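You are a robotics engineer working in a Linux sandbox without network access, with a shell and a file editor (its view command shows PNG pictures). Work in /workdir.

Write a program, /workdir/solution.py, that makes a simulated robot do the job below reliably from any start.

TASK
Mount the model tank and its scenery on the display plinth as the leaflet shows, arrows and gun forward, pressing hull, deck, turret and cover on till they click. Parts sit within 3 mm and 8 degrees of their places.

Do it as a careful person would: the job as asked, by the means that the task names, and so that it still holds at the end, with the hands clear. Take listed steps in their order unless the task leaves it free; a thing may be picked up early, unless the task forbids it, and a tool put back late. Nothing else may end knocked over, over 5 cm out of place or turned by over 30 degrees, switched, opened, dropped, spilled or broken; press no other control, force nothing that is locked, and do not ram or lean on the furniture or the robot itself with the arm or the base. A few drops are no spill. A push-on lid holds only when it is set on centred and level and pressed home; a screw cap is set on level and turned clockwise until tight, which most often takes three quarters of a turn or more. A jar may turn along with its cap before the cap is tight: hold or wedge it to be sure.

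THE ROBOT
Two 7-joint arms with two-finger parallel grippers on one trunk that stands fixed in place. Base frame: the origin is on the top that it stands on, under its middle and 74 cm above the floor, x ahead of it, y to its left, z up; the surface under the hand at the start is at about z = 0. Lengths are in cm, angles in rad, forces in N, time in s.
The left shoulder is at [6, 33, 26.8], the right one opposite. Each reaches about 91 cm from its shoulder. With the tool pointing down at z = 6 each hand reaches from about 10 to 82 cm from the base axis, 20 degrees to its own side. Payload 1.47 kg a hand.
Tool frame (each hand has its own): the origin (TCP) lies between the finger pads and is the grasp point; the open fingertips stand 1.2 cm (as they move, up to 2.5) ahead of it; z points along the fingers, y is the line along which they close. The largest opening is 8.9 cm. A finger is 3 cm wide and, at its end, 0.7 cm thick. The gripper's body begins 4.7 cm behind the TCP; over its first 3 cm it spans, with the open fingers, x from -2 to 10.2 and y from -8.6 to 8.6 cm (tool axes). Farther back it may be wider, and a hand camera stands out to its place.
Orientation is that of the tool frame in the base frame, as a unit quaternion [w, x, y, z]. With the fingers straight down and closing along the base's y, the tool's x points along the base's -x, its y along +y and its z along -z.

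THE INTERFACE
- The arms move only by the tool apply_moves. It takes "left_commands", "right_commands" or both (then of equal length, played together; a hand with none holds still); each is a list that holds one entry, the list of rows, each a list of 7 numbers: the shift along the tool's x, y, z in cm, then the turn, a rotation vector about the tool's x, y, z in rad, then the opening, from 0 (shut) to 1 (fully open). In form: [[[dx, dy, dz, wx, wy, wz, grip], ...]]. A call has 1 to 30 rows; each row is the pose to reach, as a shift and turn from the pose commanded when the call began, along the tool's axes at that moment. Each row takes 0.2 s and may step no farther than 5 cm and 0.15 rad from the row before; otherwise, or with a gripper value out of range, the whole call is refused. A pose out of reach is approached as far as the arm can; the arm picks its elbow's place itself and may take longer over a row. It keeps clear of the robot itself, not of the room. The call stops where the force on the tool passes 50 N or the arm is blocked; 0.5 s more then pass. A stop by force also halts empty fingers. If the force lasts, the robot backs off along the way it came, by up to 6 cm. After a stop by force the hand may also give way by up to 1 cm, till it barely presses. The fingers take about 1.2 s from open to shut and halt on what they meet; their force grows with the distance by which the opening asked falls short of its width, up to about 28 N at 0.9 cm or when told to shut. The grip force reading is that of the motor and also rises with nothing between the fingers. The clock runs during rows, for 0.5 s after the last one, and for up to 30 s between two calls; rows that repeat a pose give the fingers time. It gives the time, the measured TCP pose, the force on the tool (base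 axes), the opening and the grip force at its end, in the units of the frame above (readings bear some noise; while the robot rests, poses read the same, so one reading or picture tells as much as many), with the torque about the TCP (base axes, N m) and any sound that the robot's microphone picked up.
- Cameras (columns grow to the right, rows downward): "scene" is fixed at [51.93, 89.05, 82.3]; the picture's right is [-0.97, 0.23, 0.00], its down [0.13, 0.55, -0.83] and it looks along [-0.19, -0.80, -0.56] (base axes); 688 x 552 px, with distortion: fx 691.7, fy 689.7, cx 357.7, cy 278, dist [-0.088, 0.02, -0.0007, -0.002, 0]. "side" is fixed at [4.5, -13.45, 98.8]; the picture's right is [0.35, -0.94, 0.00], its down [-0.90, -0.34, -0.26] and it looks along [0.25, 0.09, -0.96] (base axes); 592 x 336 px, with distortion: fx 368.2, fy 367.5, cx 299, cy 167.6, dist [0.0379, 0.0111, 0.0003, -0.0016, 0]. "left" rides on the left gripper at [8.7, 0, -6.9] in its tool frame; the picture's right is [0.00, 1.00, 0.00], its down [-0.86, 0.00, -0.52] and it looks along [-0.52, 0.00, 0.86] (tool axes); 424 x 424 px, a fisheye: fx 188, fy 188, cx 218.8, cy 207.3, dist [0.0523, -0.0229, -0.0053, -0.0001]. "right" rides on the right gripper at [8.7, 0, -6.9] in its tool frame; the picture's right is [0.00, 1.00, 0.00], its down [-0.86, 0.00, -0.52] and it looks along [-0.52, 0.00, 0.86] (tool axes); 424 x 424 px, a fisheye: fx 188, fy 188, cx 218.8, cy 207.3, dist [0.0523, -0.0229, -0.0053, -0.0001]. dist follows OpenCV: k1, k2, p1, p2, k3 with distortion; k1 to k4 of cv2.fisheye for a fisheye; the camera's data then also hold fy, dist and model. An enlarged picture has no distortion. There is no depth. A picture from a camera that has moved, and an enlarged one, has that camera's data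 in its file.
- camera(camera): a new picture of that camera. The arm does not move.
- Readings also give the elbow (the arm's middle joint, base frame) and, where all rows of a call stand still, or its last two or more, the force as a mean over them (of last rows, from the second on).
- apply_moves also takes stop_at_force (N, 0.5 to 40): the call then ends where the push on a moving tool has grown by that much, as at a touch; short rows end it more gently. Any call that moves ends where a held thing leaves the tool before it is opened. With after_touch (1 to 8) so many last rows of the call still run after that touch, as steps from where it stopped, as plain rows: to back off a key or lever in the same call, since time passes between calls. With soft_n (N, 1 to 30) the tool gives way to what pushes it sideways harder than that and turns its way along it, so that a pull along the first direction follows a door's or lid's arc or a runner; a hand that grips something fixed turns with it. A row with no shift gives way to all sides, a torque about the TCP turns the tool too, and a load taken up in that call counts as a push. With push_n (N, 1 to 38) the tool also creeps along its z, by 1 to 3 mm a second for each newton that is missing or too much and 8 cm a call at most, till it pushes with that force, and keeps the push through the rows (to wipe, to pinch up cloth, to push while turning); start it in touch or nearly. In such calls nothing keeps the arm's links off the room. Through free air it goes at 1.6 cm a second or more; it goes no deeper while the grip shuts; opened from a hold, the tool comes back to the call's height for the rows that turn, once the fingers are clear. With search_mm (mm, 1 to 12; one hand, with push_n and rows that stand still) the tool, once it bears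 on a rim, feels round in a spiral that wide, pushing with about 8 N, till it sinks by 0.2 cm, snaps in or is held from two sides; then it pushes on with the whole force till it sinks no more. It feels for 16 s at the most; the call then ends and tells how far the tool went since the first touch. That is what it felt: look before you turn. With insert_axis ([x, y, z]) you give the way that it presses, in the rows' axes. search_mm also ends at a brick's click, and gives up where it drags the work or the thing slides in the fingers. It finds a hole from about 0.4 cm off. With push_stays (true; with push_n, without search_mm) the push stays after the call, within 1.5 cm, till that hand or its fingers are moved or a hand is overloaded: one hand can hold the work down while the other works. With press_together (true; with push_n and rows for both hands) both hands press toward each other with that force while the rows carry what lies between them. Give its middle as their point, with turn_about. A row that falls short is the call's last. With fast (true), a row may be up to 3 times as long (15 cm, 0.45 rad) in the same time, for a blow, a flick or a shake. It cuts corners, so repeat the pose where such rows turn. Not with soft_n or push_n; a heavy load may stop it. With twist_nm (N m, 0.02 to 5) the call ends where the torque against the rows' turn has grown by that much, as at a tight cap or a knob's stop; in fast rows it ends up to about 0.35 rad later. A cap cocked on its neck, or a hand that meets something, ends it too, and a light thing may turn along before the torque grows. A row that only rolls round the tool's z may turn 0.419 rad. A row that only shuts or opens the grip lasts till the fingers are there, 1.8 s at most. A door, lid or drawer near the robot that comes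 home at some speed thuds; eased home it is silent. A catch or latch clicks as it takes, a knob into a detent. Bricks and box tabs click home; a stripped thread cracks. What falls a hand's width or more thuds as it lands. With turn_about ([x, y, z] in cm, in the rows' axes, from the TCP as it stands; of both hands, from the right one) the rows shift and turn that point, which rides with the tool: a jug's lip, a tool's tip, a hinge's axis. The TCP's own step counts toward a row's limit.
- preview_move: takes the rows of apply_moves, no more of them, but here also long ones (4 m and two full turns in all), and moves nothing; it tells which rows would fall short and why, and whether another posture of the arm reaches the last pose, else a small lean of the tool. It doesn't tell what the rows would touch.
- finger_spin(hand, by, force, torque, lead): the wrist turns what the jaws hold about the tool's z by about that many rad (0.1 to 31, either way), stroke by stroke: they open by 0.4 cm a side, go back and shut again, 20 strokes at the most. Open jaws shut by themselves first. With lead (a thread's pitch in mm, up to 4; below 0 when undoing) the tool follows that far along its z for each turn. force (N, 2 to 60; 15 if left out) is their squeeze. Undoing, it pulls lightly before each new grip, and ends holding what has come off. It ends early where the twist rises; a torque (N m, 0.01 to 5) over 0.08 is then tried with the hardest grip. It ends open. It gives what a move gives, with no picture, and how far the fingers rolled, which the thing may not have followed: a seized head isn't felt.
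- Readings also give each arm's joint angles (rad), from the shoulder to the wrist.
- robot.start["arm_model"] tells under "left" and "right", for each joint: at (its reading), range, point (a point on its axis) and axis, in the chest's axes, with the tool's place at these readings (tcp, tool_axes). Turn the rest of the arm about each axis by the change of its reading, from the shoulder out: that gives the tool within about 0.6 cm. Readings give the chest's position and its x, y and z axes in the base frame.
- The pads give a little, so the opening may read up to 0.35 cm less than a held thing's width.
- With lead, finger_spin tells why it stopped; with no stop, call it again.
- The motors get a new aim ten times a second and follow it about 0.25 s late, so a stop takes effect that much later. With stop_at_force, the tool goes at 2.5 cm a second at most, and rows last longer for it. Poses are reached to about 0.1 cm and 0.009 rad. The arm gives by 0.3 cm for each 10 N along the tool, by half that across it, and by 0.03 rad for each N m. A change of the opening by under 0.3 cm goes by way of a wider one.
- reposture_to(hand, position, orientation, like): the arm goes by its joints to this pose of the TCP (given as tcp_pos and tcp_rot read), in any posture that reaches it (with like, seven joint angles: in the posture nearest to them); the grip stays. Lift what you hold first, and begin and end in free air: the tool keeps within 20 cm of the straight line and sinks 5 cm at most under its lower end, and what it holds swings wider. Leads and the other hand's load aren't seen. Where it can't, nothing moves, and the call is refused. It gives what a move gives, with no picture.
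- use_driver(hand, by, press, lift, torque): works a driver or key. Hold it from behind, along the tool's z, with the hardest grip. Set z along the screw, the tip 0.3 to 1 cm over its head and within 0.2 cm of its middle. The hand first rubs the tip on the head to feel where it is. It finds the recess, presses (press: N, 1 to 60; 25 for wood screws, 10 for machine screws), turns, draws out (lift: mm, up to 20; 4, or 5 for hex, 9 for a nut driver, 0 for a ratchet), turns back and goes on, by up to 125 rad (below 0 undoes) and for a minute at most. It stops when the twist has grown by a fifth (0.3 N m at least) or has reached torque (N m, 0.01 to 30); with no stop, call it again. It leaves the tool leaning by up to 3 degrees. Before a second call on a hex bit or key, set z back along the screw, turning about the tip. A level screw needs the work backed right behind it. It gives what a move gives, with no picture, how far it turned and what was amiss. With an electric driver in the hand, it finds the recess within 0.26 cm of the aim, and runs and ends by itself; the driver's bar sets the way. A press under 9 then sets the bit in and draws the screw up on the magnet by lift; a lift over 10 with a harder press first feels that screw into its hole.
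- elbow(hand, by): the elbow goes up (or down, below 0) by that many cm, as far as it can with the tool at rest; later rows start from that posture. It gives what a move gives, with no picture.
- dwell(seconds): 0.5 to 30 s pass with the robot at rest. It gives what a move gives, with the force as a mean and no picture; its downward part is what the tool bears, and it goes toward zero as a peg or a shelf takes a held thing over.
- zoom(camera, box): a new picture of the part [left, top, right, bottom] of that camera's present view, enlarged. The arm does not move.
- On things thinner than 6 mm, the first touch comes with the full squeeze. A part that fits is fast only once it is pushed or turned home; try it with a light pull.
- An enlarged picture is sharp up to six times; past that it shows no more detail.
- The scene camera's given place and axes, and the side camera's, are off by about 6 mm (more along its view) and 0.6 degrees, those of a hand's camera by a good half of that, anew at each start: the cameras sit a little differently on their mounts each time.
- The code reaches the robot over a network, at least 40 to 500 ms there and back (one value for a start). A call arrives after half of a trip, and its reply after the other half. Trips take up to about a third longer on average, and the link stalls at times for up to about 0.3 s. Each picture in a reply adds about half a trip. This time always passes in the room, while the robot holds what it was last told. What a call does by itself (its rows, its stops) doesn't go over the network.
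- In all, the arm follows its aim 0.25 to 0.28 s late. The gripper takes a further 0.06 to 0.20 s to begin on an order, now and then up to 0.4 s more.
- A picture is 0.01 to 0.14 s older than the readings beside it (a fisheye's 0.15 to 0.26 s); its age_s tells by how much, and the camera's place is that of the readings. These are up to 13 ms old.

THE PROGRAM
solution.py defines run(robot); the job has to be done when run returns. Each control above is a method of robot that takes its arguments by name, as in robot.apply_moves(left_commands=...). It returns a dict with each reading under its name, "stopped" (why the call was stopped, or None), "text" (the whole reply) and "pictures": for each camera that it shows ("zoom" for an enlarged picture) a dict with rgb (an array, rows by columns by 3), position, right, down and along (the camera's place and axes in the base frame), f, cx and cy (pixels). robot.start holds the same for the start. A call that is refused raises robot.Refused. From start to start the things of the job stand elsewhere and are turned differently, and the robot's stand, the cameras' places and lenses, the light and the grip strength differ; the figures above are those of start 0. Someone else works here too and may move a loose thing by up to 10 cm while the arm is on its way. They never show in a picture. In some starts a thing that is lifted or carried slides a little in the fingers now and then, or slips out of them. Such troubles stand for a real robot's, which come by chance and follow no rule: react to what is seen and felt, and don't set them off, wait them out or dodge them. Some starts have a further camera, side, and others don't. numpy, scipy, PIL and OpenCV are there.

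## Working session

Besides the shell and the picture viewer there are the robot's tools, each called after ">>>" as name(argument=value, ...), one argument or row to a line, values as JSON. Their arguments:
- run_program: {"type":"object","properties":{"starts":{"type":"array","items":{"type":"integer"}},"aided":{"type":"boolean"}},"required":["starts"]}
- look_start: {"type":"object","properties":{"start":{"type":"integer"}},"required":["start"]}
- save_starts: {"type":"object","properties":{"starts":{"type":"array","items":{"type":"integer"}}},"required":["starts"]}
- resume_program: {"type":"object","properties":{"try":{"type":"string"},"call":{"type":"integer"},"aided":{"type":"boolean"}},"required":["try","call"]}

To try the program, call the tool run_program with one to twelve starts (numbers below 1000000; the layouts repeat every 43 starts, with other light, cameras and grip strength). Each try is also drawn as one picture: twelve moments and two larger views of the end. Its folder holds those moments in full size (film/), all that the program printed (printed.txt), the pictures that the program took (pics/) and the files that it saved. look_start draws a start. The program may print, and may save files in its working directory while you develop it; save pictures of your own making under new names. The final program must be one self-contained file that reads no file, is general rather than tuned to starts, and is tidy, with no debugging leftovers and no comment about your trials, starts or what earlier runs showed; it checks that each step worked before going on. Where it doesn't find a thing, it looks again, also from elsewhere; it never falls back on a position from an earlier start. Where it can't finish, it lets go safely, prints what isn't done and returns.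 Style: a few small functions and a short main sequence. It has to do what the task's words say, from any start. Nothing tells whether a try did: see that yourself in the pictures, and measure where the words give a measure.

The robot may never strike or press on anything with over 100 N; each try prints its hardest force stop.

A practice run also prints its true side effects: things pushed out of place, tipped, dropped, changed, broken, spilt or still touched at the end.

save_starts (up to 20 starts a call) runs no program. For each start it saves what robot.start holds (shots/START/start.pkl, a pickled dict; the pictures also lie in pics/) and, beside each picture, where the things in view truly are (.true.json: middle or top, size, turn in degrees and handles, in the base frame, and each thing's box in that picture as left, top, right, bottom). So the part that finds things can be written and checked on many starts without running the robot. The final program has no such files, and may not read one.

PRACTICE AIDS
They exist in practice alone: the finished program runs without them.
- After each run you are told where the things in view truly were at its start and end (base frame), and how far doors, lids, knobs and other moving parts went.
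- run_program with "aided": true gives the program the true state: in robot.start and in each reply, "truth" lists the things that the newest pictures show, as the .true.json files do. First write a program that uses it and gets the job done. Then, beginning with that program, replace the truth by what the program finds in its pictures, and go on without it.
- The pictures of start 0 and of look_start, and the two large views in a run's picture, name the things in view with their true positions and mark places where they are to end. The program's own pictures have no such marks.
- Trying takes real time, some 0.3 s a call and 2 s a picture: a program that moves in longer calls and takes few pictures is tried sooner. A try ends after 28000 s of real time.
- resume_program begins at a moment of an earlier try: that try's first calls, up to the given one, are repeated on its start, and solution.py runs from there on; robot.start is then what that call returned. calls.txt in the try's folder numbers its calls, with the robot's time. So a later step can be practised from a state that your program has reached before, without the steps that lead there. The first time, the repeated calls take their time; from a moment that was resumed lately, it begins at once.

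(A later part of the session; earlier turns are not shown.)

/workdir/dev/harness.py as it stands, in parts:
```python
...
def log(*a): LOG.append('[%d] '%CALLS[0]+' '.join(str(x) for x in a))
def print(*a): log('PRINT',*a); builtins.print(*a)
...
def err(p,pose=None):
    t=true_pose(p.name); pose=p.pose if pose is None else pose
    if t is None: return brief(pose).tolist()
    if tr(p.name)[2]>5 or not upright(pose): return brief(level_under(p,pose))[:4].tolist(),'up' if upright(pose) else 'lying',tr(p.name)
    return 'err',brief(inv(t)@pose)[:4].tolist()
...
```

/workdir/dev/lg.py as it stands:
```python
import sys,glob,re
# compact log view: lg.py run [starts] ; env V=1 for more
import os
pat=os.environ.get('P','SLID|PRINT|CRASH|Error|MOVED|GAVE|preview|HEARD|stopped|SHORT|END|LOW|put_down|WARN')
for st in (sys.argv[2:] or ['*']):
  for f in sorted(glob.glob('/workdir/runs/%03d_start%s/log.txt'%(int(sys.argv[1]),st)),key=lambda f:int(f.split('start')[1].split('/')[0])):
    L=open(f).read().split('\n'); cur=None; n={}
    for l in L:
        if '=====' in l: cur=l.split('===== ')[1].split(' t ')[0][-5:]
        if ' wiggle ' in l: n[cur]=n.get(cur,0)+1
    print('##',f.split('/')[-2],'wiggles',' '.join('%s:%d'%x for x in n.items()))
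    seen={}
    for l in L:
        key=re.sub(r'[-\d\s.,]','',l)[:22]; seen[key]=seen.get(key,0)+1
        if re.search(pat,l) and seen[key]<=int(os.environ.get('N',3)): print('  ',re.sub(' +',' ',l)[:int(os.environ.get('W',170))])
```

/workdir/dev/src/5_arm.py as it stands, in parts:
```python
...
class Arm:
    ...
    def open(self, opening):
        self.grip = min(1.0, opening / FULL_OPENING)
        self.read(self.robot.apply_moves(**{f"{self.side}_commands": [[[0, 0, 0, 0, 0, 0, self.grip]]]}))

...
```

```bash
cd /workdir/dev; python3 lg.py 30
```

```text
## 030_start44 wiggles wall:1 plate:1 drums:1 hull:1 deck:1 urret:1 cover:1
   [102] MOVED display plinth [15.2, -11.3, 1.2] 155.0 -> [15.3, -11.5, 1.2] 155.0 0
   [103] MOVED display plinth [15.3, -11.5, 1.2] 155.0 -> [15.3, -11.3, 1.2] 155.0 0
   [125] MOVED display plinth [15.3, -11.4, 1.2] 155.0 -> [15.5, -11.5, 1.2] 155.0 0
   [125] MOVED miniature brick wall [21.1, -15.9, 2.5] -25.0 -> [21.3, -16.1, 2.5] -25.0 0
   [125] MOVED name plate [22.4, -12.6, 2.3] 155.0 -> [22.5, -12.8, 2.3] 155.0 0
   [165] MOVED miniature brick wall [21.3, -16.1, 2.5] -25.0 -> [21.5, -16.2, 2.5] -25.0 0
   [165] MOVED name plate [22.5, -12.8, 2.3] 155.0 -> [22.7, -12.9, 2.3] 155.0 0
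   [165] MOVED miniature fir tree [7.6, -9.3, 3.4] 80.0 -> [7.8, -9.4, 3.4] 80.0 0
   [165] MOVED miniature oil drums [8.7, -7.0, 2.2] -25.0 -> [8.9, -7.1, 2.2] -25.0 0
   [218] right [29.2 21.27 12.62] F [-0.5, -0.2, -0.2] w 0.03 stopped in row 8 (right hand): the held thing left the tool; the comma 
   [218] PRINT Trying again: the cover slipped out of the fingers.
   [249] END real 786 cpu 31 pics 66
## 030_start45 wiggles wall:1 drums:3 tree:1 hull:1 deck:4 cover:3
   [79] MOVED display plinth [19.4, -0.6, 1.2] -179.0 -> [19.6, -0.7, 1.2] -180.0 0
   [94] SLID name plate [-0. -0.04 0.32 0. ] hand tilt 0.00 z 10.7 tilt 0
   [118] SLID drums [ 0.22 -0.03 -0.02 -1. ] hand tilt -0.21 z 6.3 tilt 0
   [123] MOVED miniature brick wall [26.9, -2.3, 2.5] 0.0 -> [27.1, -2.3, 2.5] 0.0 0
   [123] MOVED name plate [26.5, 1.2, 2.3] 0.0 -> [26.7, 1.1, 2.3] 0.0 0
   [125] MOVED display plinth [19.8, -0.7, 1.2] -180.0 -> [19.8, -0.5, 1.2] 180.0 0
   [174] SLID hull [-0.02 0.05 0.17 1. ] hand tilt 0.00 z 10.4 tilt 1
   [178] MOVED name plate [26.8, 1.2, 2.3] 0.0 -> [27.0, 1.2, 2.3] 0.0 0
   [196] SLID deck [0.19 0.03 0.04 1. ] hand tilt 0.00 z 7.3 tilt 1
   [198] right [19.47 -0.56 6.09] F [-0.8, -1.7, 0.4] w 3.96 None HEARD snap, pop 
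   [202] MOVED tracked lower hull [19.3, -0.5, 2.7] 179.0 -> [19.3, -0.6, 6.9] 179.0 0
   [206] MOVED tracked lower hull [19.2, -0.6, 6.8] 179.0 -> [19.4, -0.6, 3.9] 179.0 0
   [207] MOVED tracked lower hull [19.4, -0.6, 3.9] 179.0 -> [19.3, -0.6, 2.8] 179.0 0
   [226] SLID turret [0.2 0.12 0.01 1. ] hand tilt 0.00 z 10.0 tilt 1
   [251] SLID cover [0.18 0.03 0.07 0. ] hand tilt 0.00 z 12.6 tilt 0
   [257] MOVED display plinth [20.3, -0.6, 1.2] 179.0 -> [20.4, -0.8, 1.2] 179.0 0
   [257] MOVED miniature brick wall [27.4, -2.5, 2.5] -1.0 -> [27.5, -2.7, 2.5] -1.0 0
   [257] MOVED name plate [27.2, 1.0, 2.3] -1.0 -> [27.3, 0.8, 2.3] -1.0 0
   [257] MOVED miniature fir tree [12.2, -1.7, 3.4] 9.0 -> [12.3, -1.9, 3.4] 9.0 0
   [257] MOVED miniature oil drums [12.3, 0.9, 2.2] 179.0 -> [12.4, 0.7, 2.2] 179.0 0
   [257] MOVED model deck [19.5, -0.6, 3.8] 179.0 -> [19.6, -0.8, 3.8] 179.0 0
   [257] MOVED model turret [22.5, -0.7, 4.6] 178.0 -> [22.7, -0.9, 4.6] 178.0 0
   [258] MOVED miniature brick wall [27.5, -2.7, 2.5] -1.0 -> [27.5, -2.5, 2.5] -1.0 0
   [258] MOVED model turret [22.7, -0.9, 4.6] 178.0 -> [22.6, -0.7, 4.6] 178.0 0
   [262] END real 866 cpu 31 pics 64
## 030_start46 wiggles wall:1 plate:1 drums:1 tree:1 hull:1 deck:7 urret:5 cover:1
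   [116] MOVED miniature brick wall [12.5, -15.9, 2.5] -126.0 -> [12.4, -16.1, 2.5] -126.0 0
   [121] left [ 15.62 -17.73 11.37] F [-0.4, -0.3, 0.9] w 1.28 None ['SHORT']
   [132] MOVED miniature oil drums [36.3, -30.4, 0.9] 63.0 -> [36.5, -30.5, 0.9] 63.0 1
   [172] preview left_ left hand would fall short: row 7, 8, 9, 10, 11, 12, 13, 14, 15, 16, 17, 18 (row 7: the arm would meet the other arm; short by 1.7 cm and 0.035 rad; a
   [172] preview left_ left hand would fall short: row 7, 8, 9, 10, 11, 12, 13 (row 7: the arm would meet the other arm; short by 4.9 cm and 0.087 rad; another posture of th
   [172] preview left_ left hand would fall short: row 7, 8, 9, 10, 11, 12, 13, 14 (row 7: the arm would meet the other arm; short by 0.8 cm and 0.017 rad; another posture o
   [174] preview right right hand would fall short: row 9 (row 9: the arm would meet the robot's body; short by 1.1 cm and 0.0 rad; another posture of the arm reaches the la
   [187] right [ 26.36 -16.75 10.53] F [0.5, 0.2, 0.1] w 4.09 stopped in row 20 (right hand): the arm was blocked (forearm on someth 
   [187] PRINT Trying again: the right arm was stopped on its way.
   [193] put_down [ 20.26 -29.34 0. -101.54 0. 0. ] ([20.2, -29.2, 0.9], -102.0, 0, [0.0, 1.8])
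   [214] SLID hull [-0.15 -0.25 -0.04 0. ] hand tilt 0.21 z 10.6 tilt 0
   [217] MOVED display plinth [18.1, -11.2, 1.2] 54.0 -> [18.0, -11.5, 1.2] 53.0 0
   [217] MOVED miniature brick wall [12.5, -16.0, 2.5] -127.0 -> [12.4, -16.2, 2.5] -127.0 0
   [217] MOVED name plate [15.4, -17.8, 2.3] 54.0 -> [15.4, -18.0, 2.3] 53.0 0
   [217] MOVED miniature fir tree [21.9, -3.9, 3.4] -101.0 -> [21.8, -4.2, 3.4] -101.0 0
   [217] MOVED miniature oil drums [23.9, -5.6, 2.2] 53.0 -> [23.8, -5.8, 2.2] 53.0 0
   [233] SLID deck [-0.04 -0.05 0.32 3. ] hand tilt 0.00 z 10.2 tilt 3
   [238] MOVED display plinth [18.0, -11.4, 1.2] 54.0 -> [18.0, -11.6, 1.2] 54.0 0
   [238] MOVED miniature brick wall [12.4, -16.2, 2.5] -127.0 -> [12.4, -16.4, 2.5] -126.0 0
   [238] MOVED name plate [15.4, -18.0, 2.3] 54.0 -> [15.4, -18.2, 2.3] 54.0 0
   [238] MOVED miniature fir tree [21.8, -4.1, 3.4] -101.0 -> [21.7, -4.3, 3.4] -101.0 0
   [240] MOVED display plinth [18.0, -11.6, 1.2] 54.0 -> [18.2, -11.5, 1.2] 54.0 0
   [240] MOVED name plate [15.4, -18.2, 2.3] 54.0 -> [15.6, -18.1, 2.3] 54.0 0
   [240] MOVED miniature fir tree [21.7, -4.3, 3.4] -101.0 -> [21.9, -4.2, 3.4] -100.0 0
   [240] MOVED miniature oil drums [23.7, -5.9, 2.2] 54.0 -> [23.9, -5.8, 2.2] 54.0 0
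   [240] MOVED tracked lower hull [18.4, -10.9, 2.7] 54.0 -> [18.7, -10.8, 2.7] 54.0 0
   [248] MOVED tracked lower hull [18.7, -10.8, 2.7] 54.0 -> [18.7, -11.0, 2.7] 54.0 0
   [260] MOVED tracked lower hull [18.7, -11.1, 2.7] 55.0 -> [18.8, -10.9, 2.7] 55.0 0
   [262] PRINT Trying again: the deck did not go into its seat.
   [267] MOVED model deck [32.9, -13.5, 0.7] 120.0 -> [32.9, -13.5, 0.5] 120.0 0
   [268] put_down [ 32.94 -13.5 0. 119.95 0. 0. ] ([32.9, -13.5, 0.5], 120.0, 0, [0.0, 1.0])
   [291] SLID deck [ 0.18 0.01 -0.03 0. ] hand tilt 0.00 z 6.3 tilt 0
   [332] MOVED model deck [19.0, -11.0, 3.8] 58.0 -> [19.0, -11.2, 3.8] 59.0 0
   [333] right [ 18.94 -11.27 6.73] F [-0.5, 0.0, -0.4] w 4.2 None HEARD pop 
   [357] END real 1401 cpu 34 pics 82
## 030_start49 wiggles wall:1 plate:1 tree:1 hull:1 deck:20 urret:3
   [49] inspect drums [ 45. -36.] 0.89 LOW ('err', [0.61, -0.38, 0.0, -1.0])
   [191] right [21.02 -2.01 6.22] F [-1.2, -0.6, 0.4] w 3.97 stopped in row 26 (right hand): the force on the tool changed by as mu HEARD snap, pop 
   [195] MOVED miniature oil drums [14.2, 0.2, 2.2] 172.0 -> [14.0, 0.1, 2.2] 173.0 0
   [196] MOVED tracked lower hull [21.0, -2.0, 2.8] 173.0 -> [21.0, -2.0, 6.8] 173.0 0
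   [200] MOVED tracked lower hull [21.0, -2.1, 6.9] 173.0 -> [21.0, -2.0, 3.9] 173.0 0
   [200] SLID deck [ 0.18 -0.03 -0.01 0. ] hand tilt 0.00 z 7.3 tilt 0
   [201] MOVED tracked lower hull [21.0, -2.0, 3.9] 173.0 -> [21.0, -2.1, 2.8] 173.0 0
   [205] MOVED display plinth [21.9, -2.2, 1.2] 172.0 -> [21.7, -2.2, 1.2] 173.0 0
   [205] MOVED miniature fir tree [13.7, -2.4, 3.4] 102.0 -> [13.5, -2.4, 3.4] 102.0 0
   [216] PRINT Trying again: the deck did not go into its seat.
   [219] WARN guard [-0.07 -0.08 0.42] 3 F [-0.4, -0.4, 1.2]
   [221] put_down [ 37.23 -31.97 0. -99.71 0. 0. ] ([37.2, -31.9, 2.0], -99.0, 0, [1.5, 2.5])
   [231] measure deck 0.88 WARN lost fit moved 1.83 ('err', [0.29, 0.35, -1.5, -1.0])
   [231] PRINT Trying again: the deck is not where it was.
   [248] MOVED model deck [37.2, -31.9, 2.0] -99.0 -> [37.7, -31.9, 2.0] -99.0 0
   [256] MOVED display plinth [21.9, -2.3, 1.2] 172.0 -> [22.2, -2.3, 1.2] 172.0 0
   [256] MOVED miniature brick wall [28.8, -4.9, 2.5] -8.0 -> [29.1, -5.0, 2.5] -8.0 0
   [256] MOVED name plate [28.9, -1.4, 2.3] 172.0 -> [29.3, -1.5, 2.3] 172.0 0
   [256] MOVED miniature fir tree [13.7, -2.5, 3.4] 102.0 -> [13.9, -2.5, 3.4] 102.0 0
   [256] MOVED miniature oil drums [14.1, 0.1, 2.2] 172.0 -> [14.4, 0.1, 2.2] 172.0 0
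   [258] MOVED display plinth [22.2, -2.3, 1.2] 172.0 -> [23.0, -2.4, 1.2] 172.0 0
   [258] MOVED miniature brick wall [29.1, -5.0, 2.5] -8.0 -> [29.9, -5.0, 2.5] -8.0 0
   [258] MOVED name plate [29.3, -1.5, 2.3] 172.0 -> [30.1, -1.5, 2.3] 172.0 0
   [258] MOVED miniature fir tree [13.9, -2.5, 3.4] 102.0 -> [14.8, -2.6, 3.4] 102.0 0
   [258] MOVED miniature oil drums [14.4, 0.1, 2.2] 172.0 -> [15.3, -0.1, 2.2] 172.0 0
   [267] MOVED miniature brick wall [29.9, -5.1, 2.5] -8.0 -> [30.1, -5.1, 2.5] -8.0 0
   [267] MOVED name plate [30.0, -1.6, 2.3] 172.0 -> [30.3, -1.6, 2.2] 172.0 0
   [282] PRINT Trying again: the deck did not go into its seat.
   [288] put_down [ 37.42 -33.12 0. -99.62 0. 0. ] ([37.7, -31.9, 2.0], -99.0, 0, [1.5, 2.5])
   [303] MOVED model deck [37.7, -31.9, 2.0] -99.0 -> [38.0, -31.9, 2.0] -99.0 0
   [304] SLID deck [-1.62 -0.02 4.27 52. ] hand tilt 0.21 z 10.5 tilt 52
   [306] measure plinth 0.26 WARN lost fit moved 2.44 ('err', [0.86, 4.82, 0.0, -16.63])
   [309] SLID deck [ 0.25 -0.17 -0.01 -3. ] hand tilt 0.21 z 10.1 tilt 49
   [309] WARN guard [0.01 0.03 6.03] 3 F [0.3, -0.7, -0.6]
   [310] MOVED model deck [37.8, -32.3, 4.6] -99.0 -> [37.8, -33.2, 2.0] -99.0 0
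   [311] put_down [ 37.64 -33.76 0. -99.56 0. 0. ] ([37.8, -33.2, 2.0], -99.0, 0, [1.5, 2.5])
   [318] inspect plinth [24. 2.] 0.69 LOW ('err', [0.13, 0.19, 0.0, -3.0])
   [322] inspect plinth [58. 2.] 0.43 LOW ('err', [-32.02, 6.34, 0.0, -63.0])
   [328] inspect plinth [ 37. -34.] 0.56 LOW ('err', [-7.91, 38.21, 0.0, -103.0])
   [347] measure deck 0.87 WARN lost fit moved 2.20 ('err', [0.17, 0.35, -1.5, -1.0])
   [437] preview right right hand would fall short: row 9 (row 9: the arm would meet the robot's body; short by 1.7 cm and 0.0 rad; another posture of the arm reaches the la
   [437] preview right right hand would fall short: row 9 (row 9: the arm would meet the robot's body; short by 1.8 cm and 0.0 rad; another posture of the arm reaches the la
   [466] preview right right hand would fall short: row 5, 6, 7, 8, 9, 10, 11, 12 (row 5: joint 1 at its end (1 is at the shoulder); short by 2.1 cm and 0.017 rad; another p
   [500] END real 1881 cpu 48 pics 122
## 030_start51 wiggles wall:1 plate:1 drums:1 tree:1 deck:42
   [142] SLID tree [-0.04 -0.17 -0.07 0. ] hand tilt 0.00 z 5.9 tilt 0
   [147] MOVED miniature oil drums [25.0, -14.1, 2.2] 83.0 -> [25.1, -14.3, 2.2] 83.0 0
   [180] right [34.07 -8.41 10.39] F [-0.6, 0.5, -0.3] w 0.38 stopped in row 13 (right hand): the held thing left the tool; the comm 
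   [180] PRINT Trying again: the deck slipped out of the fingers.
   [197] MOVED model deck [34.2, -10.1, 1.2] -11.0 -> [34.2, -10.3, 1.2] -8.0 10
   [204] SLID deck [ 0.19 -0.05 0.02 0. ] hand tilt 0.00 z 6.3 tilt 10
   [206] MOVED display plinth [27.3, -6.6, 1.2] -97.0 -> [27.3, -7.2, 1.2] -97.0 0
   [206] MOVED miniature brick wall [29.8, 0.4, 2.5] -97.0 -> [29.8, -0.3, 2.5] -97.0 0
   [206] MOVED name plate [26.3, 0.5, 2.3] 83.0 -> [26.3, -0.1, 2.3] 83.0 0
   [206] MOVED miniature fir tree [27.6, -14.7, 3.4] -114.0 -> [27.6, -15.4, 3.4] -114.0 0
   [206] MOVED miniature oil drums [25.1, -14.3, 2.2] 83.0 -> [25.0, -15.0, 2.2] 83.0 0
   [206] MOVED tracked lower hull [27.2, -7.4, 2.7] -97.0 -> [27.2, -8.0, 2.7] -97.0 0
   [216] MOVED display plinth [27.2, -7.3, 1.2] -97.0 -> [27.3, -7.8, 1.2] -97.0 0
   [216] MOVED miniature brick wall [29.8, -0.3, 2.5] -97.0 -> [29.9, -0.9, 2.5] -97.0 0
   [216] MOVED name plate [26.3, -0.2, 2.3] 83.0 -> [26.4, -0.7, 2.3] 83.0 0
   [216] MOVED miniature fir tree [27.6, -15.5, 3.4] -114.0 -> [27.5, -16.0, 3.4] -115.0 0
   [216] MOVED miniature oil drums [25.0, -15.0, 2.2] 83.0 -> [25.0, -15.6, 2.2] 83.0 0
   [216] MOVED tracked lower hull [27.1, -8.1, 2.7] -97.0 -> [27.2, -8.7, 2.7] -98.0 0
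   [224] MOVED display plinth [27.2, -7.8, 1.2] -98.0 -> [27.2, -8.0, 1.2] -98.0 0
   [224] MOVED name plate [26.4, -0.7, 2.3] 82.0 -> [26.3, -0.9, 2.3] 82.0 0
   [224] MOVED miniature fir tree [27.4, -16.0, 3.4] -115.0 -> [27.4, -16.2, 3.4] -115.0 0
   [226] MOVED miniature brick wall [29.8, -1.0, 2.5] -98.0 -> [29.9, -1.8, 2.5] -98.0 0
   [226] MOVED tracked lower hull [27.0, -8.8, 2.7] -98.0 -> [27.0, -9.5, 2.7] -98.0 0
   [228] PRINT Trying again: the deck did not go into its seat.
   [234] put_down [ 34.06 -10.42 0. -8.27 0. 0. ] ([34.1, -10.4, 1.2], -8.0, 10, [-0.1, 2.6])
   [249] MOVED model deck [34.1, -10.4, 1.2] -8.0 -> [34.2, -10.2, 1.2] -10.0 10
   [274] SLID deck [-0.11 0.21 -0.06 -1. ] hand tilt 0.00 z 7.2 tilt 9
   [280] PRINT Trying again: the deck did not go into its seat.
   [286] put_down [ 34.22 -10.38 0. -10.21 0. 0. ] ([34.1, -10.3, 1.2], -10.0, 10, [-0.1, 2.6])
   [316] left [ 34.4 -10.26 10.57] F [-0.8, 0.5, -0.1] w 0.0 stopped in row 7 (left hand): the held thing left the tool; the comman 
   [367] SLID deck [ 0.08 -0.08 0.31 -1. ] hand tilt 0.00 z 4.0 tilt 4
   [367] WARN guard [0.08 0.06 0.11] 3 F [-0.5, 1.0, 0.7]
   [368] MOVED model deck [35.1, -9.1, 1.7] 2.0 -> [35.1, -9.0, 1.2] 4.0 9
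   [369] put_down [35.22 -9.14 0. 2.52 0. 0. ] ([35.1, -9.0, 1.2], 4.0, 9, [-0.1, 2.5])
   [598] measure deck 0.30 WARN lost fit moved 3.46 ('err', [-7.84, 3.56, 0.0, -0.75])
   [639] SLID turret [0.05 0.01 0.49 0. ] hand tilt 0.00 z 10.0 tilt 0
   [668] END real 2800 cpu 49 pics 138
## 030_start62 wiggles 
   [17] inspect wall [57. 31.] 0.68 LOW ('err', [-82.59, 50.36, 0.0, 84.0])
   [55] inspect wall [57. 31.] 0.68 LOW ('err', [-82.6, 50.28, 0.0, 84.0])
   [59] inspect wall [59. 39.] 0.71 LOW ('err', [-89.84, 54.55, 0.0, 89.0])
   [66] left [ 22.79 -23.56 24.04] F [1.2, -0.5, -0.2] w 8.88 None ['SHORT']
   [66] PRINT Trying again: the left arm fell short.
   [76] inspect wall [47. 20.] 0.78 LOW ([47.77, 21.22, 0.0, 85.0], 'lying', ([49.4, -64.9, 1.2], -64.0, 0, [0.0, 2.3]))
   [102] right [47.62 26.55 2.94] F [2.7, 3.5, -2.2] w 1.83 stopped in row 4 (right hand): the force on the tool passed its limit 
   [102] SLID wall [-0.36 -0.22 1.05 0. ] hand tilt 0.37 z 2.9 tilt 0
   [103] right [47.61 26.56 2.95] F [0.5, 0.7, 0.3] w 1.83 stopped in row 3 (right hand): the force on the tool passed its limit 
   [103] SLID wall [-0.25 0.09 0.61 0. ] hand tilt 0.36 z 2.9 tilt 0
   [103] PRINT Trying again: the right arm was stopped on its way.
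   [104] right [47.6 26.58 2.98] F [-1.6, -0.9, 0.0] w 1.83 stopped in row 4 (right hand): the force on the tool passed its limit 
   [104] SLID wall [-0.39 0.13 0.99 0. ] hand tilt 0.35 z 3.0 tilt 0
   [105] PRINT Trying again: the right arm was stopped on its way.
   [134] right [47.35 25.53 11.53] F [-0.2, 0.6, 0.2] w 8.85 None ['SHORT']
   [137] right [47.4 25.39 13.68] F [0.0, -0.3, 0.5] w 8.85 None ['SHORT']
   [140] right [47.26 25.29 14.85] F [0.3, 0.3, 0.5] w 8.85 None ['SHORT']
   [142] GAVE UP wall ('off', [25.97, -31.63, -1.3, -70.0], 'tilt', 0)
   [144] END real 391 cpu 36 pics 43
```

```bash
cd /workdir/dev; cat > ck.py <<'E'
import sys,glob,re
# one line per part: touches (t height), wiggles (w), clicks
for f in sorted(glob.glob('/workdir/runs/%03d_start%s/log.txt'%(int(sys.argv[1]),sys.argv[2] if len(sys.argv)>2 else '*'))):
    o=f.split('/')[-2]; c=0
    for l in open(f):
        if '=====' in l: o+=' | '+l.split('===== ')[1].split(' t ')[0][-5:]+':'
        m=re.search(r'touch (\S+) \[.*?\] (-?\d+)',l); w=re.search(r'wiggle (\d+) (\S+) (-?\d+)',l)
        if m: o+=' t'+m[1].replace('0.','.')
        if w: o+=' w'+w[2].replace('0.','.')
        if 'pop' in l: o+=' POP'
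        if 'measure plinth' in l: o+=' ^'
        k=int(m[2]) if m else int(w[3]) if w else c
        if k>c: o+='!'
        c=k
    print(o[:int(sys.argv[3]) if len(sys.argv)>3 else 520])
E
python3 ck.py 30; grep -h "measure" ../runs/030_start4[456]/log.txt | python3 -c "
import sys,re,collections,numpy as np
R=collections.defaultdict(list)
for l in sys.stdin:
    m=re.search(r'measure (.*?) (\d\.\d+) .*moved (\S+) \(.err., \[(.*)\]',l)
    if m: e=[float(x) for x in m[4].split(',')]; R[m[1]].append([float(m[2]),float(m[3]),abs(e[0]),abs(e[1]),abs((e[3]+90)%180-90)])
for k,a in R.items(): a=np.array(a); print(k,len(a),'min like',a[:,0].min(),'max',a[:,1:].max(0).round(2),'mean',a[:,1:].mean(0).round(2))
"; sed -n '/^\[32[0-9]/,/^\[335/p' ../runs/030_start46/log.txt | grep -v "MOVED min\|MOVED name" | cut -c1-130 | tail -12
```

```text
030_start44 | wall: ^ t.54 t.40 w.02 t.04 | plate: ^ t.49 t.47 w.33 t-.02 | drums: ^ t.48 t.44 w-.01 t-.01 | tree: ^ t.47 t-.04 | hull: ^ t.10 w-.01! | deck: ^ t.09 w-.03! | urret: ^ t.26 w-.03! | cover: ^ t.14 w-.00!
030_start45 | wall: ^ t.48 t.49 w.36 t-.00 | plate: ^ t.80 t.27 | drums: ^ t.45 t.46 w.42 t.33 w.39 t.37 ^ t.52 t.51 w.27 t.01 | tree: ^ t.54 t.45 w.07 t.07 | hull: ^ t.26 w.19! | deck: ^ t.28 POP w-.01 t-.00 w-.01 t-.01 ^ t.11 w.09 t.01 w.01! | urret: ^ t.04! | cover: ^ t.81 w.78 t.82 w.82 t.79 ^ t.69 w.07!
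030_start46 | wall: ^ t.48 t.48 w-.03 t-.02 | plate: ^ t.50 t.42 w-.03 t-.03 | drums: ^ t.50 t.37 w.02 t.03 | tree: ^ t.57 t.57 w.09 t.09 | hull: t-.02 ^ t.21 w.14 t.01! | deck: ^ t.54 w.50 t.50 w.56 t.52 ^ t.73 w.50 t.48 w.53 t.50 ^ t.55 w.55 t.54 w.56 t.53 t.51 ^ t.10! w-.02! | urret: ^ t-.01 w-.02 t-.02 w-.02 t-.02 ^ t.28 w.02 t.01 w.02 t.02 ^ t.33 w.04! POP | cover: ^ t.76 w.11 t-.00!
030_start49 | wall: ^ t.52 t.39 w-.01 t-.00 | plate: ^ t.49 t.40 w-.00 t-.00 | drums: ^ t.45 t-.01 | tree: ^ t.54 t.46 w.02 t.02 | hull: ^ t.10 w-.02! | deck: ^ POP t.06 w.05 t.06 w.07 t.06 ^ t.08 w.09 t.08 w.09 t.02 ^ t.04 w.06 t.06 w.08 t.07 ^ t-.30 w-.71 t-.30 w-1.39 t-.38 ^ t-.34 w-.62 t-.30 w-1.31 t-.34 ^ t-.28 w-.72 t-.32 w-1.39 t-.36 t-.06 ^ ^ t-.30 w-1.25 t-.35 w-1.27 t-.40 ^ t-.27 w-1.27 t-.42 w-1.25 t-.37 ^ t-.31 w-1.21 t-.41 w-1.26 t-.39 t.03 ^ t-.29 w-.91 t-.29 w-1.22! | urret: ^ t.37 w.37 t.37 w.37 t.3
030_start51 | wall: ^ t.45 t.34 w-.05 t-.05 | plate: ^ t.52 t.44 w.03 t.04 | drums: ^ t.51 t.41 w.01 t.01 | tree: ^ t.42 t.41 w-.07 t-.07 | hull: ^ t.06! | deck: ^ t.15 w.16 t.15 w.17 t.14 ^ t.14 w.14 t.12 w.14 t.13 ^ t.13 w.12 t.11 w.15 t.13 t.04 ^ t.10 w.10 t.09 w.11 t.10 ^ t.09 w.07 t.08 w.15 t.14 ^ t.08 w.11 t.10 w.13 t.08 t.01 ^ t.07 w.05 t.04 w.04 t.04 ^ t.05 w.05 t.04 w.07 t.04 ^ t.06 w.04 t.03 w.04 t-.01 ^ t.13 w.13 t.12 w.14 t.11 ^ t.17 w.18 t.17 w.18 t.17 ^ t.16 w.16 t.13 w.16 t.13 t.38 ^ t.29 w.13 t.11 w
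030_start62 | wall:
wall 6 min like 0.8 max [0.12 0.09 0.05 1.  ] mean [0.04 0.06 0.03 0.34]
plinth 32 min like 0.62 max [0.19 0.12 0.16 0.66] mean [0.08 0.06 0.07 0.25]
name plate 6 min like 0.85 max [0.04 0.1  0.1  0.22] mean [0.03 0.04 0.05 0.14]
drums 6 min like 0.87 max [0.05 0.13 0.12 0.66] mean [0.03 0.08 0.08 0.37]
tree 6 min like 0.96 max [ 0.12  0.09  0.12 70.14] mean [5.000e-02 4.000e-02 6.000e-02 4.475e+01]
hull 8 min like 0.93 max [0.12 0.2  0.11 0.46] mean [0.06 0.12 0.05 0.31]
deck 8 min like 0.95 max [0.14 0.08 0.19 0.54] mean [0.07 0.03 0.08 0.23]
turret 6 min like 0.95 max [0.07 0.16 0.1  0.36] mean [0.04 0.07 0.05 0.22]
cover 8 min like 0.68 max [0.16 0.15 0.16 0.62] mean [0.09 0.09 0.1  0.26]
[322]    wiggle 18 0.02 0
[323]    touch 0.01 [0.0, -1.0, -0.1] 0 ('off', [0.02, -0.03, 0.0, -0.0], 'tilt', 0)
[324]    wiggle 28 0.02 0
[325]    touch 0.02 [0.2, 0.4, 1.4] 0 ('off', [-0.03, 0.05, 0.0, -1.0], 'tilt', 0)
[328] measure plinth 0.84  fit moved 0.08 ('err', [-0.02, -0.16, 0.0, 0.2])
[331]    touch 0.33 [-1.1, 1.1, 0.1] 0 ('off', [-0.01, -0.13, 0.3, 0.0], 'tilt', 0)
[332] MOVED display plinth [18.5, -11.7, 1.2] 58.0 -> [18.6, -11.9, 1.2] 58.0 0
[332] MOVED tracked lower hull [19.0, -11.0, 2.7] 58.0 -> [19.0, -11.2, 2.7] 58.0 0
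[332] MOVED model deck [19.0, -11.0, 3.8] 58.0 -> [19.0, -11.2, 3.8] 59.0 0
[332]    wiggle 18 0.04 1
[333]    right [ 18.94 -11.27   6.73] F [-0.5, 0.0, -0.4] w 4.2 None HEARD pop 
[335] DONE turret ('off', [0.02, 0.01, 0.0, 0.0], 'tilt', 0)
```

```bash
cd /workdir/dev; ls; wc -l src/*; cat src/1_geometry.py src/2_kit.py
```

```text
a.txt
a1.py
a2.py
a3.py
am.py
b.txt
ba.py
ba1.py
ba2.py
ba3.py
build.sh
cal.pkl
ck.py
common.py
ed.py
harness.py
lay1.png
lay2.png
lg.py
m.png
m_deck.png
m_drums.png
m_hull.png
m_plate.png
m_tree.png
m_turret.png
m_wall.png
motion.py
o1.py
o2.py
off.py
par0.pkl
par8.pkl
s2.py
s3.py
sk.py
sol.py
src
stub.py
survey.py
t.png
t2.png
tile.py
x1.py
x2.py
   80 src/1_geometry.py
   90 src/2_kit.py
  142 src/3_vision.py
   74 src/4_search.py
  236 src/5_arm.py
   67 src/6_plan.py
  292 src/7_job.py
  981 total
"""Mounts the model tank and its scenery on the display plinth.

Parts are found by colour and outline with the hand cameras, gripped across their sides and lowered
into their seats by touch. Lengths are in cm and angles in rad. A frame is a 4 x 4 matrix. A hand's
pose is (x, y, z, yaw, tilt): yaw is the side on which its camera is, and tilt raises the camera.
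"""
from dataclasses import dataclass
from itertools import combinations_with_replacement, islice, product
from math import atan2, cos, pi, sin, sqrt

import cv2
import numpy as np
from numpy.linalg import inv, norm
from scipy.ndimage import gaussian_filter1d, map_coordinates
from scipy.optimize import least_squares
from scipy.spatial.transform import Rotation


class Setback(Exception):
    """A step did not work, but may when it is tried again."""


# ---------------------------------------------------------------- geometry

def frame(x=0.0, y=0.0, z=0.0, yaw=0.0, pitch=0.0, roll=0.0):
    matrix = np.eye(4)
    matrix[:3, :3] = Rotation.from_euler("ZYX", [yaw, pitch, roll]).as_matrix()
    matrix[:3, 3] = x, y, z
    return matrix


def nudge(change):
    """The frame of a shift and a rotation vector."""
    matrix = np.eye(4)
    matrix[:3, :3] = cv2.Rodrigues(np.array(change[3:], float))[0]
    matrix[:3, 3] = change[:3]
    return matrix


def change_of(matrix):
    return np.r_[matrix[:3, 3], Rotation.from_matrix(matrix[:3, :3]).as_rotvec()]


def moved(matrix, points):
    return np.asarray(points) @ matrix[:3, :3].T + matrix[:3, 3]


def hand_frame(pose):
    return frame(*pose[:4], -pose[4], pi)


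def hand_pose(matrix):
    return np.r_[matrix[:3, 3], atan2(matrix[0, 1], -matrix[1, 1]), atan2(matrix[2, 0], -matrix[2, 2])]


def raised(pose, height):
    return pose + np.array([0, 0, height, 0, 0])


def wrap(angle):
    return (angle + pi) % (2 * pi) - pi


def difference(pose, other):
    return np.r_[pose[:3] - other[:3], wrap(pose[3:] - other[3:])]


def mirrored(*points):
    return np.r_[points, np.multiply(points, [1, -1, 1])].astype(float)


def box(length, width, low, high, x=0.0, y=0.0):
    return np.array(list(product((x - length / 2, x + length / 2), (y - width / 2, y + width / 2), (low, high))))


def lathe(*rings, x=0.0):
    """A round body, given by (radius, height) pairs."""
    return np.array([(x + r * cos(a), r * sin(a), z) for r, z in rings for a in np.arange(20) * pi / 10])


# ---------------------------------------------------------------- the kit

ONE_WAY = [(0, 0), (pi, pi)]
EITHER_WAY = list(product((0, pi), repeat=2))
ANY_WAY = list(product(np.arange(8) * pi / 4, (pi / 2, -pi / 2)))

# Colours are RGB as shares of the table's.
TABLE, RIM, BLACK, SAND = (1, 1, 1), (0.55, 0.55, 0.55), (0.38, 0.37, 0.35), (0.92, 0.76, 0.51)
BRICK, MORTAR, BRASS, YELLOW = (0.59, 0.33, 0.26), (0.9, 0.71, 0.6), (0.86, 0.7, 0.34), (1.3, 1.07, 0.3)
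BLUE, FIR, OLIVE = (0.29, 0.43, 0.69), (0.21, 0.42, 0.21), (0.33, 0.35, 0.3)
GREEN, GRILLE, LETTERING = (0.45, 0.54, 0.39), (0.35, 0.4, 0.31), (0.6, 0.5, 0.28)


@dataclass(eq=False)
class Part:
    """A part in its own frame: the origin is under its middle, and its front is toward -x."""
    name: str
    pieces: list                # convex point sets that make up its outline
    paints: list                # (point set, colour) pairs that draw it, in this order
    tint: tuple                 # RGB weights under which it is brighter than its surroundings
    seat: tuple = (0, 0, 0)     # its place in the plinth's frame
    depth: float = 0.0          # how far it sinks into its seat
    width: float = 0.0          # between the fingers
    grip: float = 0.0           # height of the fingertips over its foot
    ways: list = None           # the hand's yaw on the part and over the plinth
    clicks: bool = False
    clear: bool = False
    falls: tuple = ()           # pitch and roll, in degrees, at which it can lie on its side
    par: float = 0.87           # the likeness at which a find is sure
    pose: np.ndarray = None     # where it was last seen
    likeness: float = 0.0       # how well it matched there
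    lost: bool = True           # it has to be looked for
    upset: bool = False         # it may have fallen over

    @property
    def solids(self):
        return [box(19.8, 5.8, 0, 5.8)] if self.clear else self.pieces

    @property
    def points(self):
        return np.vstack(self.solids)

    def rests(self):
        """The frames in which it may lie on a level surface."""
        turns = [frame(0, 0, 0, 0, *np.radians(fall)) for fall in self.falls * self.upset]
        return [np.eye(4), *(frame(*-turn[:2, 2], -moved(turn, self.points)[:, 2].min()) @ turn for turn in turns)]


def painted(colour, *pieces):
    return [(piece, colour) for piece in pieces]


def arrow(tip, z):
    return painted(YELLOW, mirrored((tip, 0, z), (tip + 1.38, 0.81, z)), box(1.7, 0.68, z, z, x=tip + 2.15))


def make_kit():
    """The plinth, and then the parts in the order of the leaflet."""
    ground = box(19.31, 5.32, 1.1, 1.8)
    wall = [box(3.6, 1, 0, 0.4), *(box(3.47 - 0.475 * i, 0.69, 0.4, 1.555 + 0.239 * i) for i in range(4))]
    plate = [box(4.6, 0.8, 0, 0.4), box(4.6, 0.5, 0.4, 1.85)]
    drums = [box(2, 1.6, 0, 0.4), *(lathe((0.429, 0.4), (0.429, 1.72), x=x) for x in (-0.457, 0.457))]
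    tree = [lathe((0.8, 0), (0.8, 0.4)), lathe((0.95, 0.7), (0.95, 1.4), (0.72, 2.4), (0.03, 4.2))]
    hull = [box(9.82, 4.1, 1.65, 1.8),
            mirrored((-4.7, 2, 1.6), (4.85, 2, 1.6), (-4.6, 2, 0.9), (4.6, 2, 0.9), (-3.3, 2, 0), (3.1, 2, 0))]
    deck = [mirrored((-4.92, 2.03, 0.33), (4.92, 2.03, 0.33), (-3.35, 1.94, 1), (4.84, 1.94, 1)), box(8.7, 2.5, 0, 0.3)]
    octagon = [(-2.34, 0.69), (-1.33, 1.66), (1.12, 1.66), (2.34, 1.245)]
    turret = [mirrored(*[(x, y, z) for x, y in octagon for z in (0.35, 1.2)]), box(5.9, 0.22, 0.8, 1, x=-5.25)]
    rim = box(19.8, 5.8, 0, 0.15)
    return [
        Part("plinth", [ground], [(box(20.4, 6.4, 0, 1), BLACK), (ground, SAND), *arrow(-1.61, 1.8)], (0.5, 0.5, -1)),
        Part("wall", wall, [*painted(BRICK, *wall), (box(2.8, 0.6, 2.1, 2.1), MORTAR)], (1, -0.7, -0.7),
             (-7.2, 1.7, 1.3), 0.5, 0.71, 0.75, EITHER_WAY, falls=((0, 95),), par=0.82),
        Part("name plate", plate, [*painted(BRASS, *plate), (box(3.8, 0, 0.85, 1.4), LETTERING)], (0.5, 0.5, -1.2),
             (-6.9, -1.8, 1.3), 0.5, 0.53, 0.75, EITHER_WAY, falls=((0, 96),), par=0.82),
        Part("drums", drums, painted(BLUE, *drums), (-1, -0.3, 1),
             (7.99, -1.33, 1.3), 0.5, 0.83, 0.75, EITHER_WAY, falls=((0, 106), (95, 0)), par=0.9),
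        Part("tree", tree, list(zip(tree, (SAND, FIR))), (-0.4, 0.2, -0.6),
             (8.1, 1.3, 1.3), 0.5, 2.0, 0.7, ANY_WAY, falls=((0, 99),)),
        Part("hull", hull, painted(OLIVE, *hull) + arrow(-2.77, 0.63), (-0.4, 0, -0.4),
             (0.85, 0, 1.8), 0.25, 4.09, 0.6, ONE_WAY, clicks=True),
        Part("deck", deck, [*painted(GREEN, *deck), (box(2.4, 3, 1, 1, x=3.2), GRILLE)], (-0.5, 1, -0.8),
             (0.85, 0, 3.27), 0.3, 3.96, 0.48, ONE_WAY, clicks=True),
        Part("turret", turret, painted(GREEN, *turret), (-0.5, 1, -0.8),
             (0.63, 0, 3.9), 0.37, 3.43, 0.48, ONE_WAY, clicks=True),
        Part("cover", [rim], [(box(20.1, 6.1, 0, 0), RIM), (box(19, 5, 0, 0), TABLE)], (-0.3, -0.3, -0.3),
             (0, 0, 1), 0.8, 5.82, 3.0, EITHER_WAY, clicks=True, clear=True, par=0.58),
    ]
```

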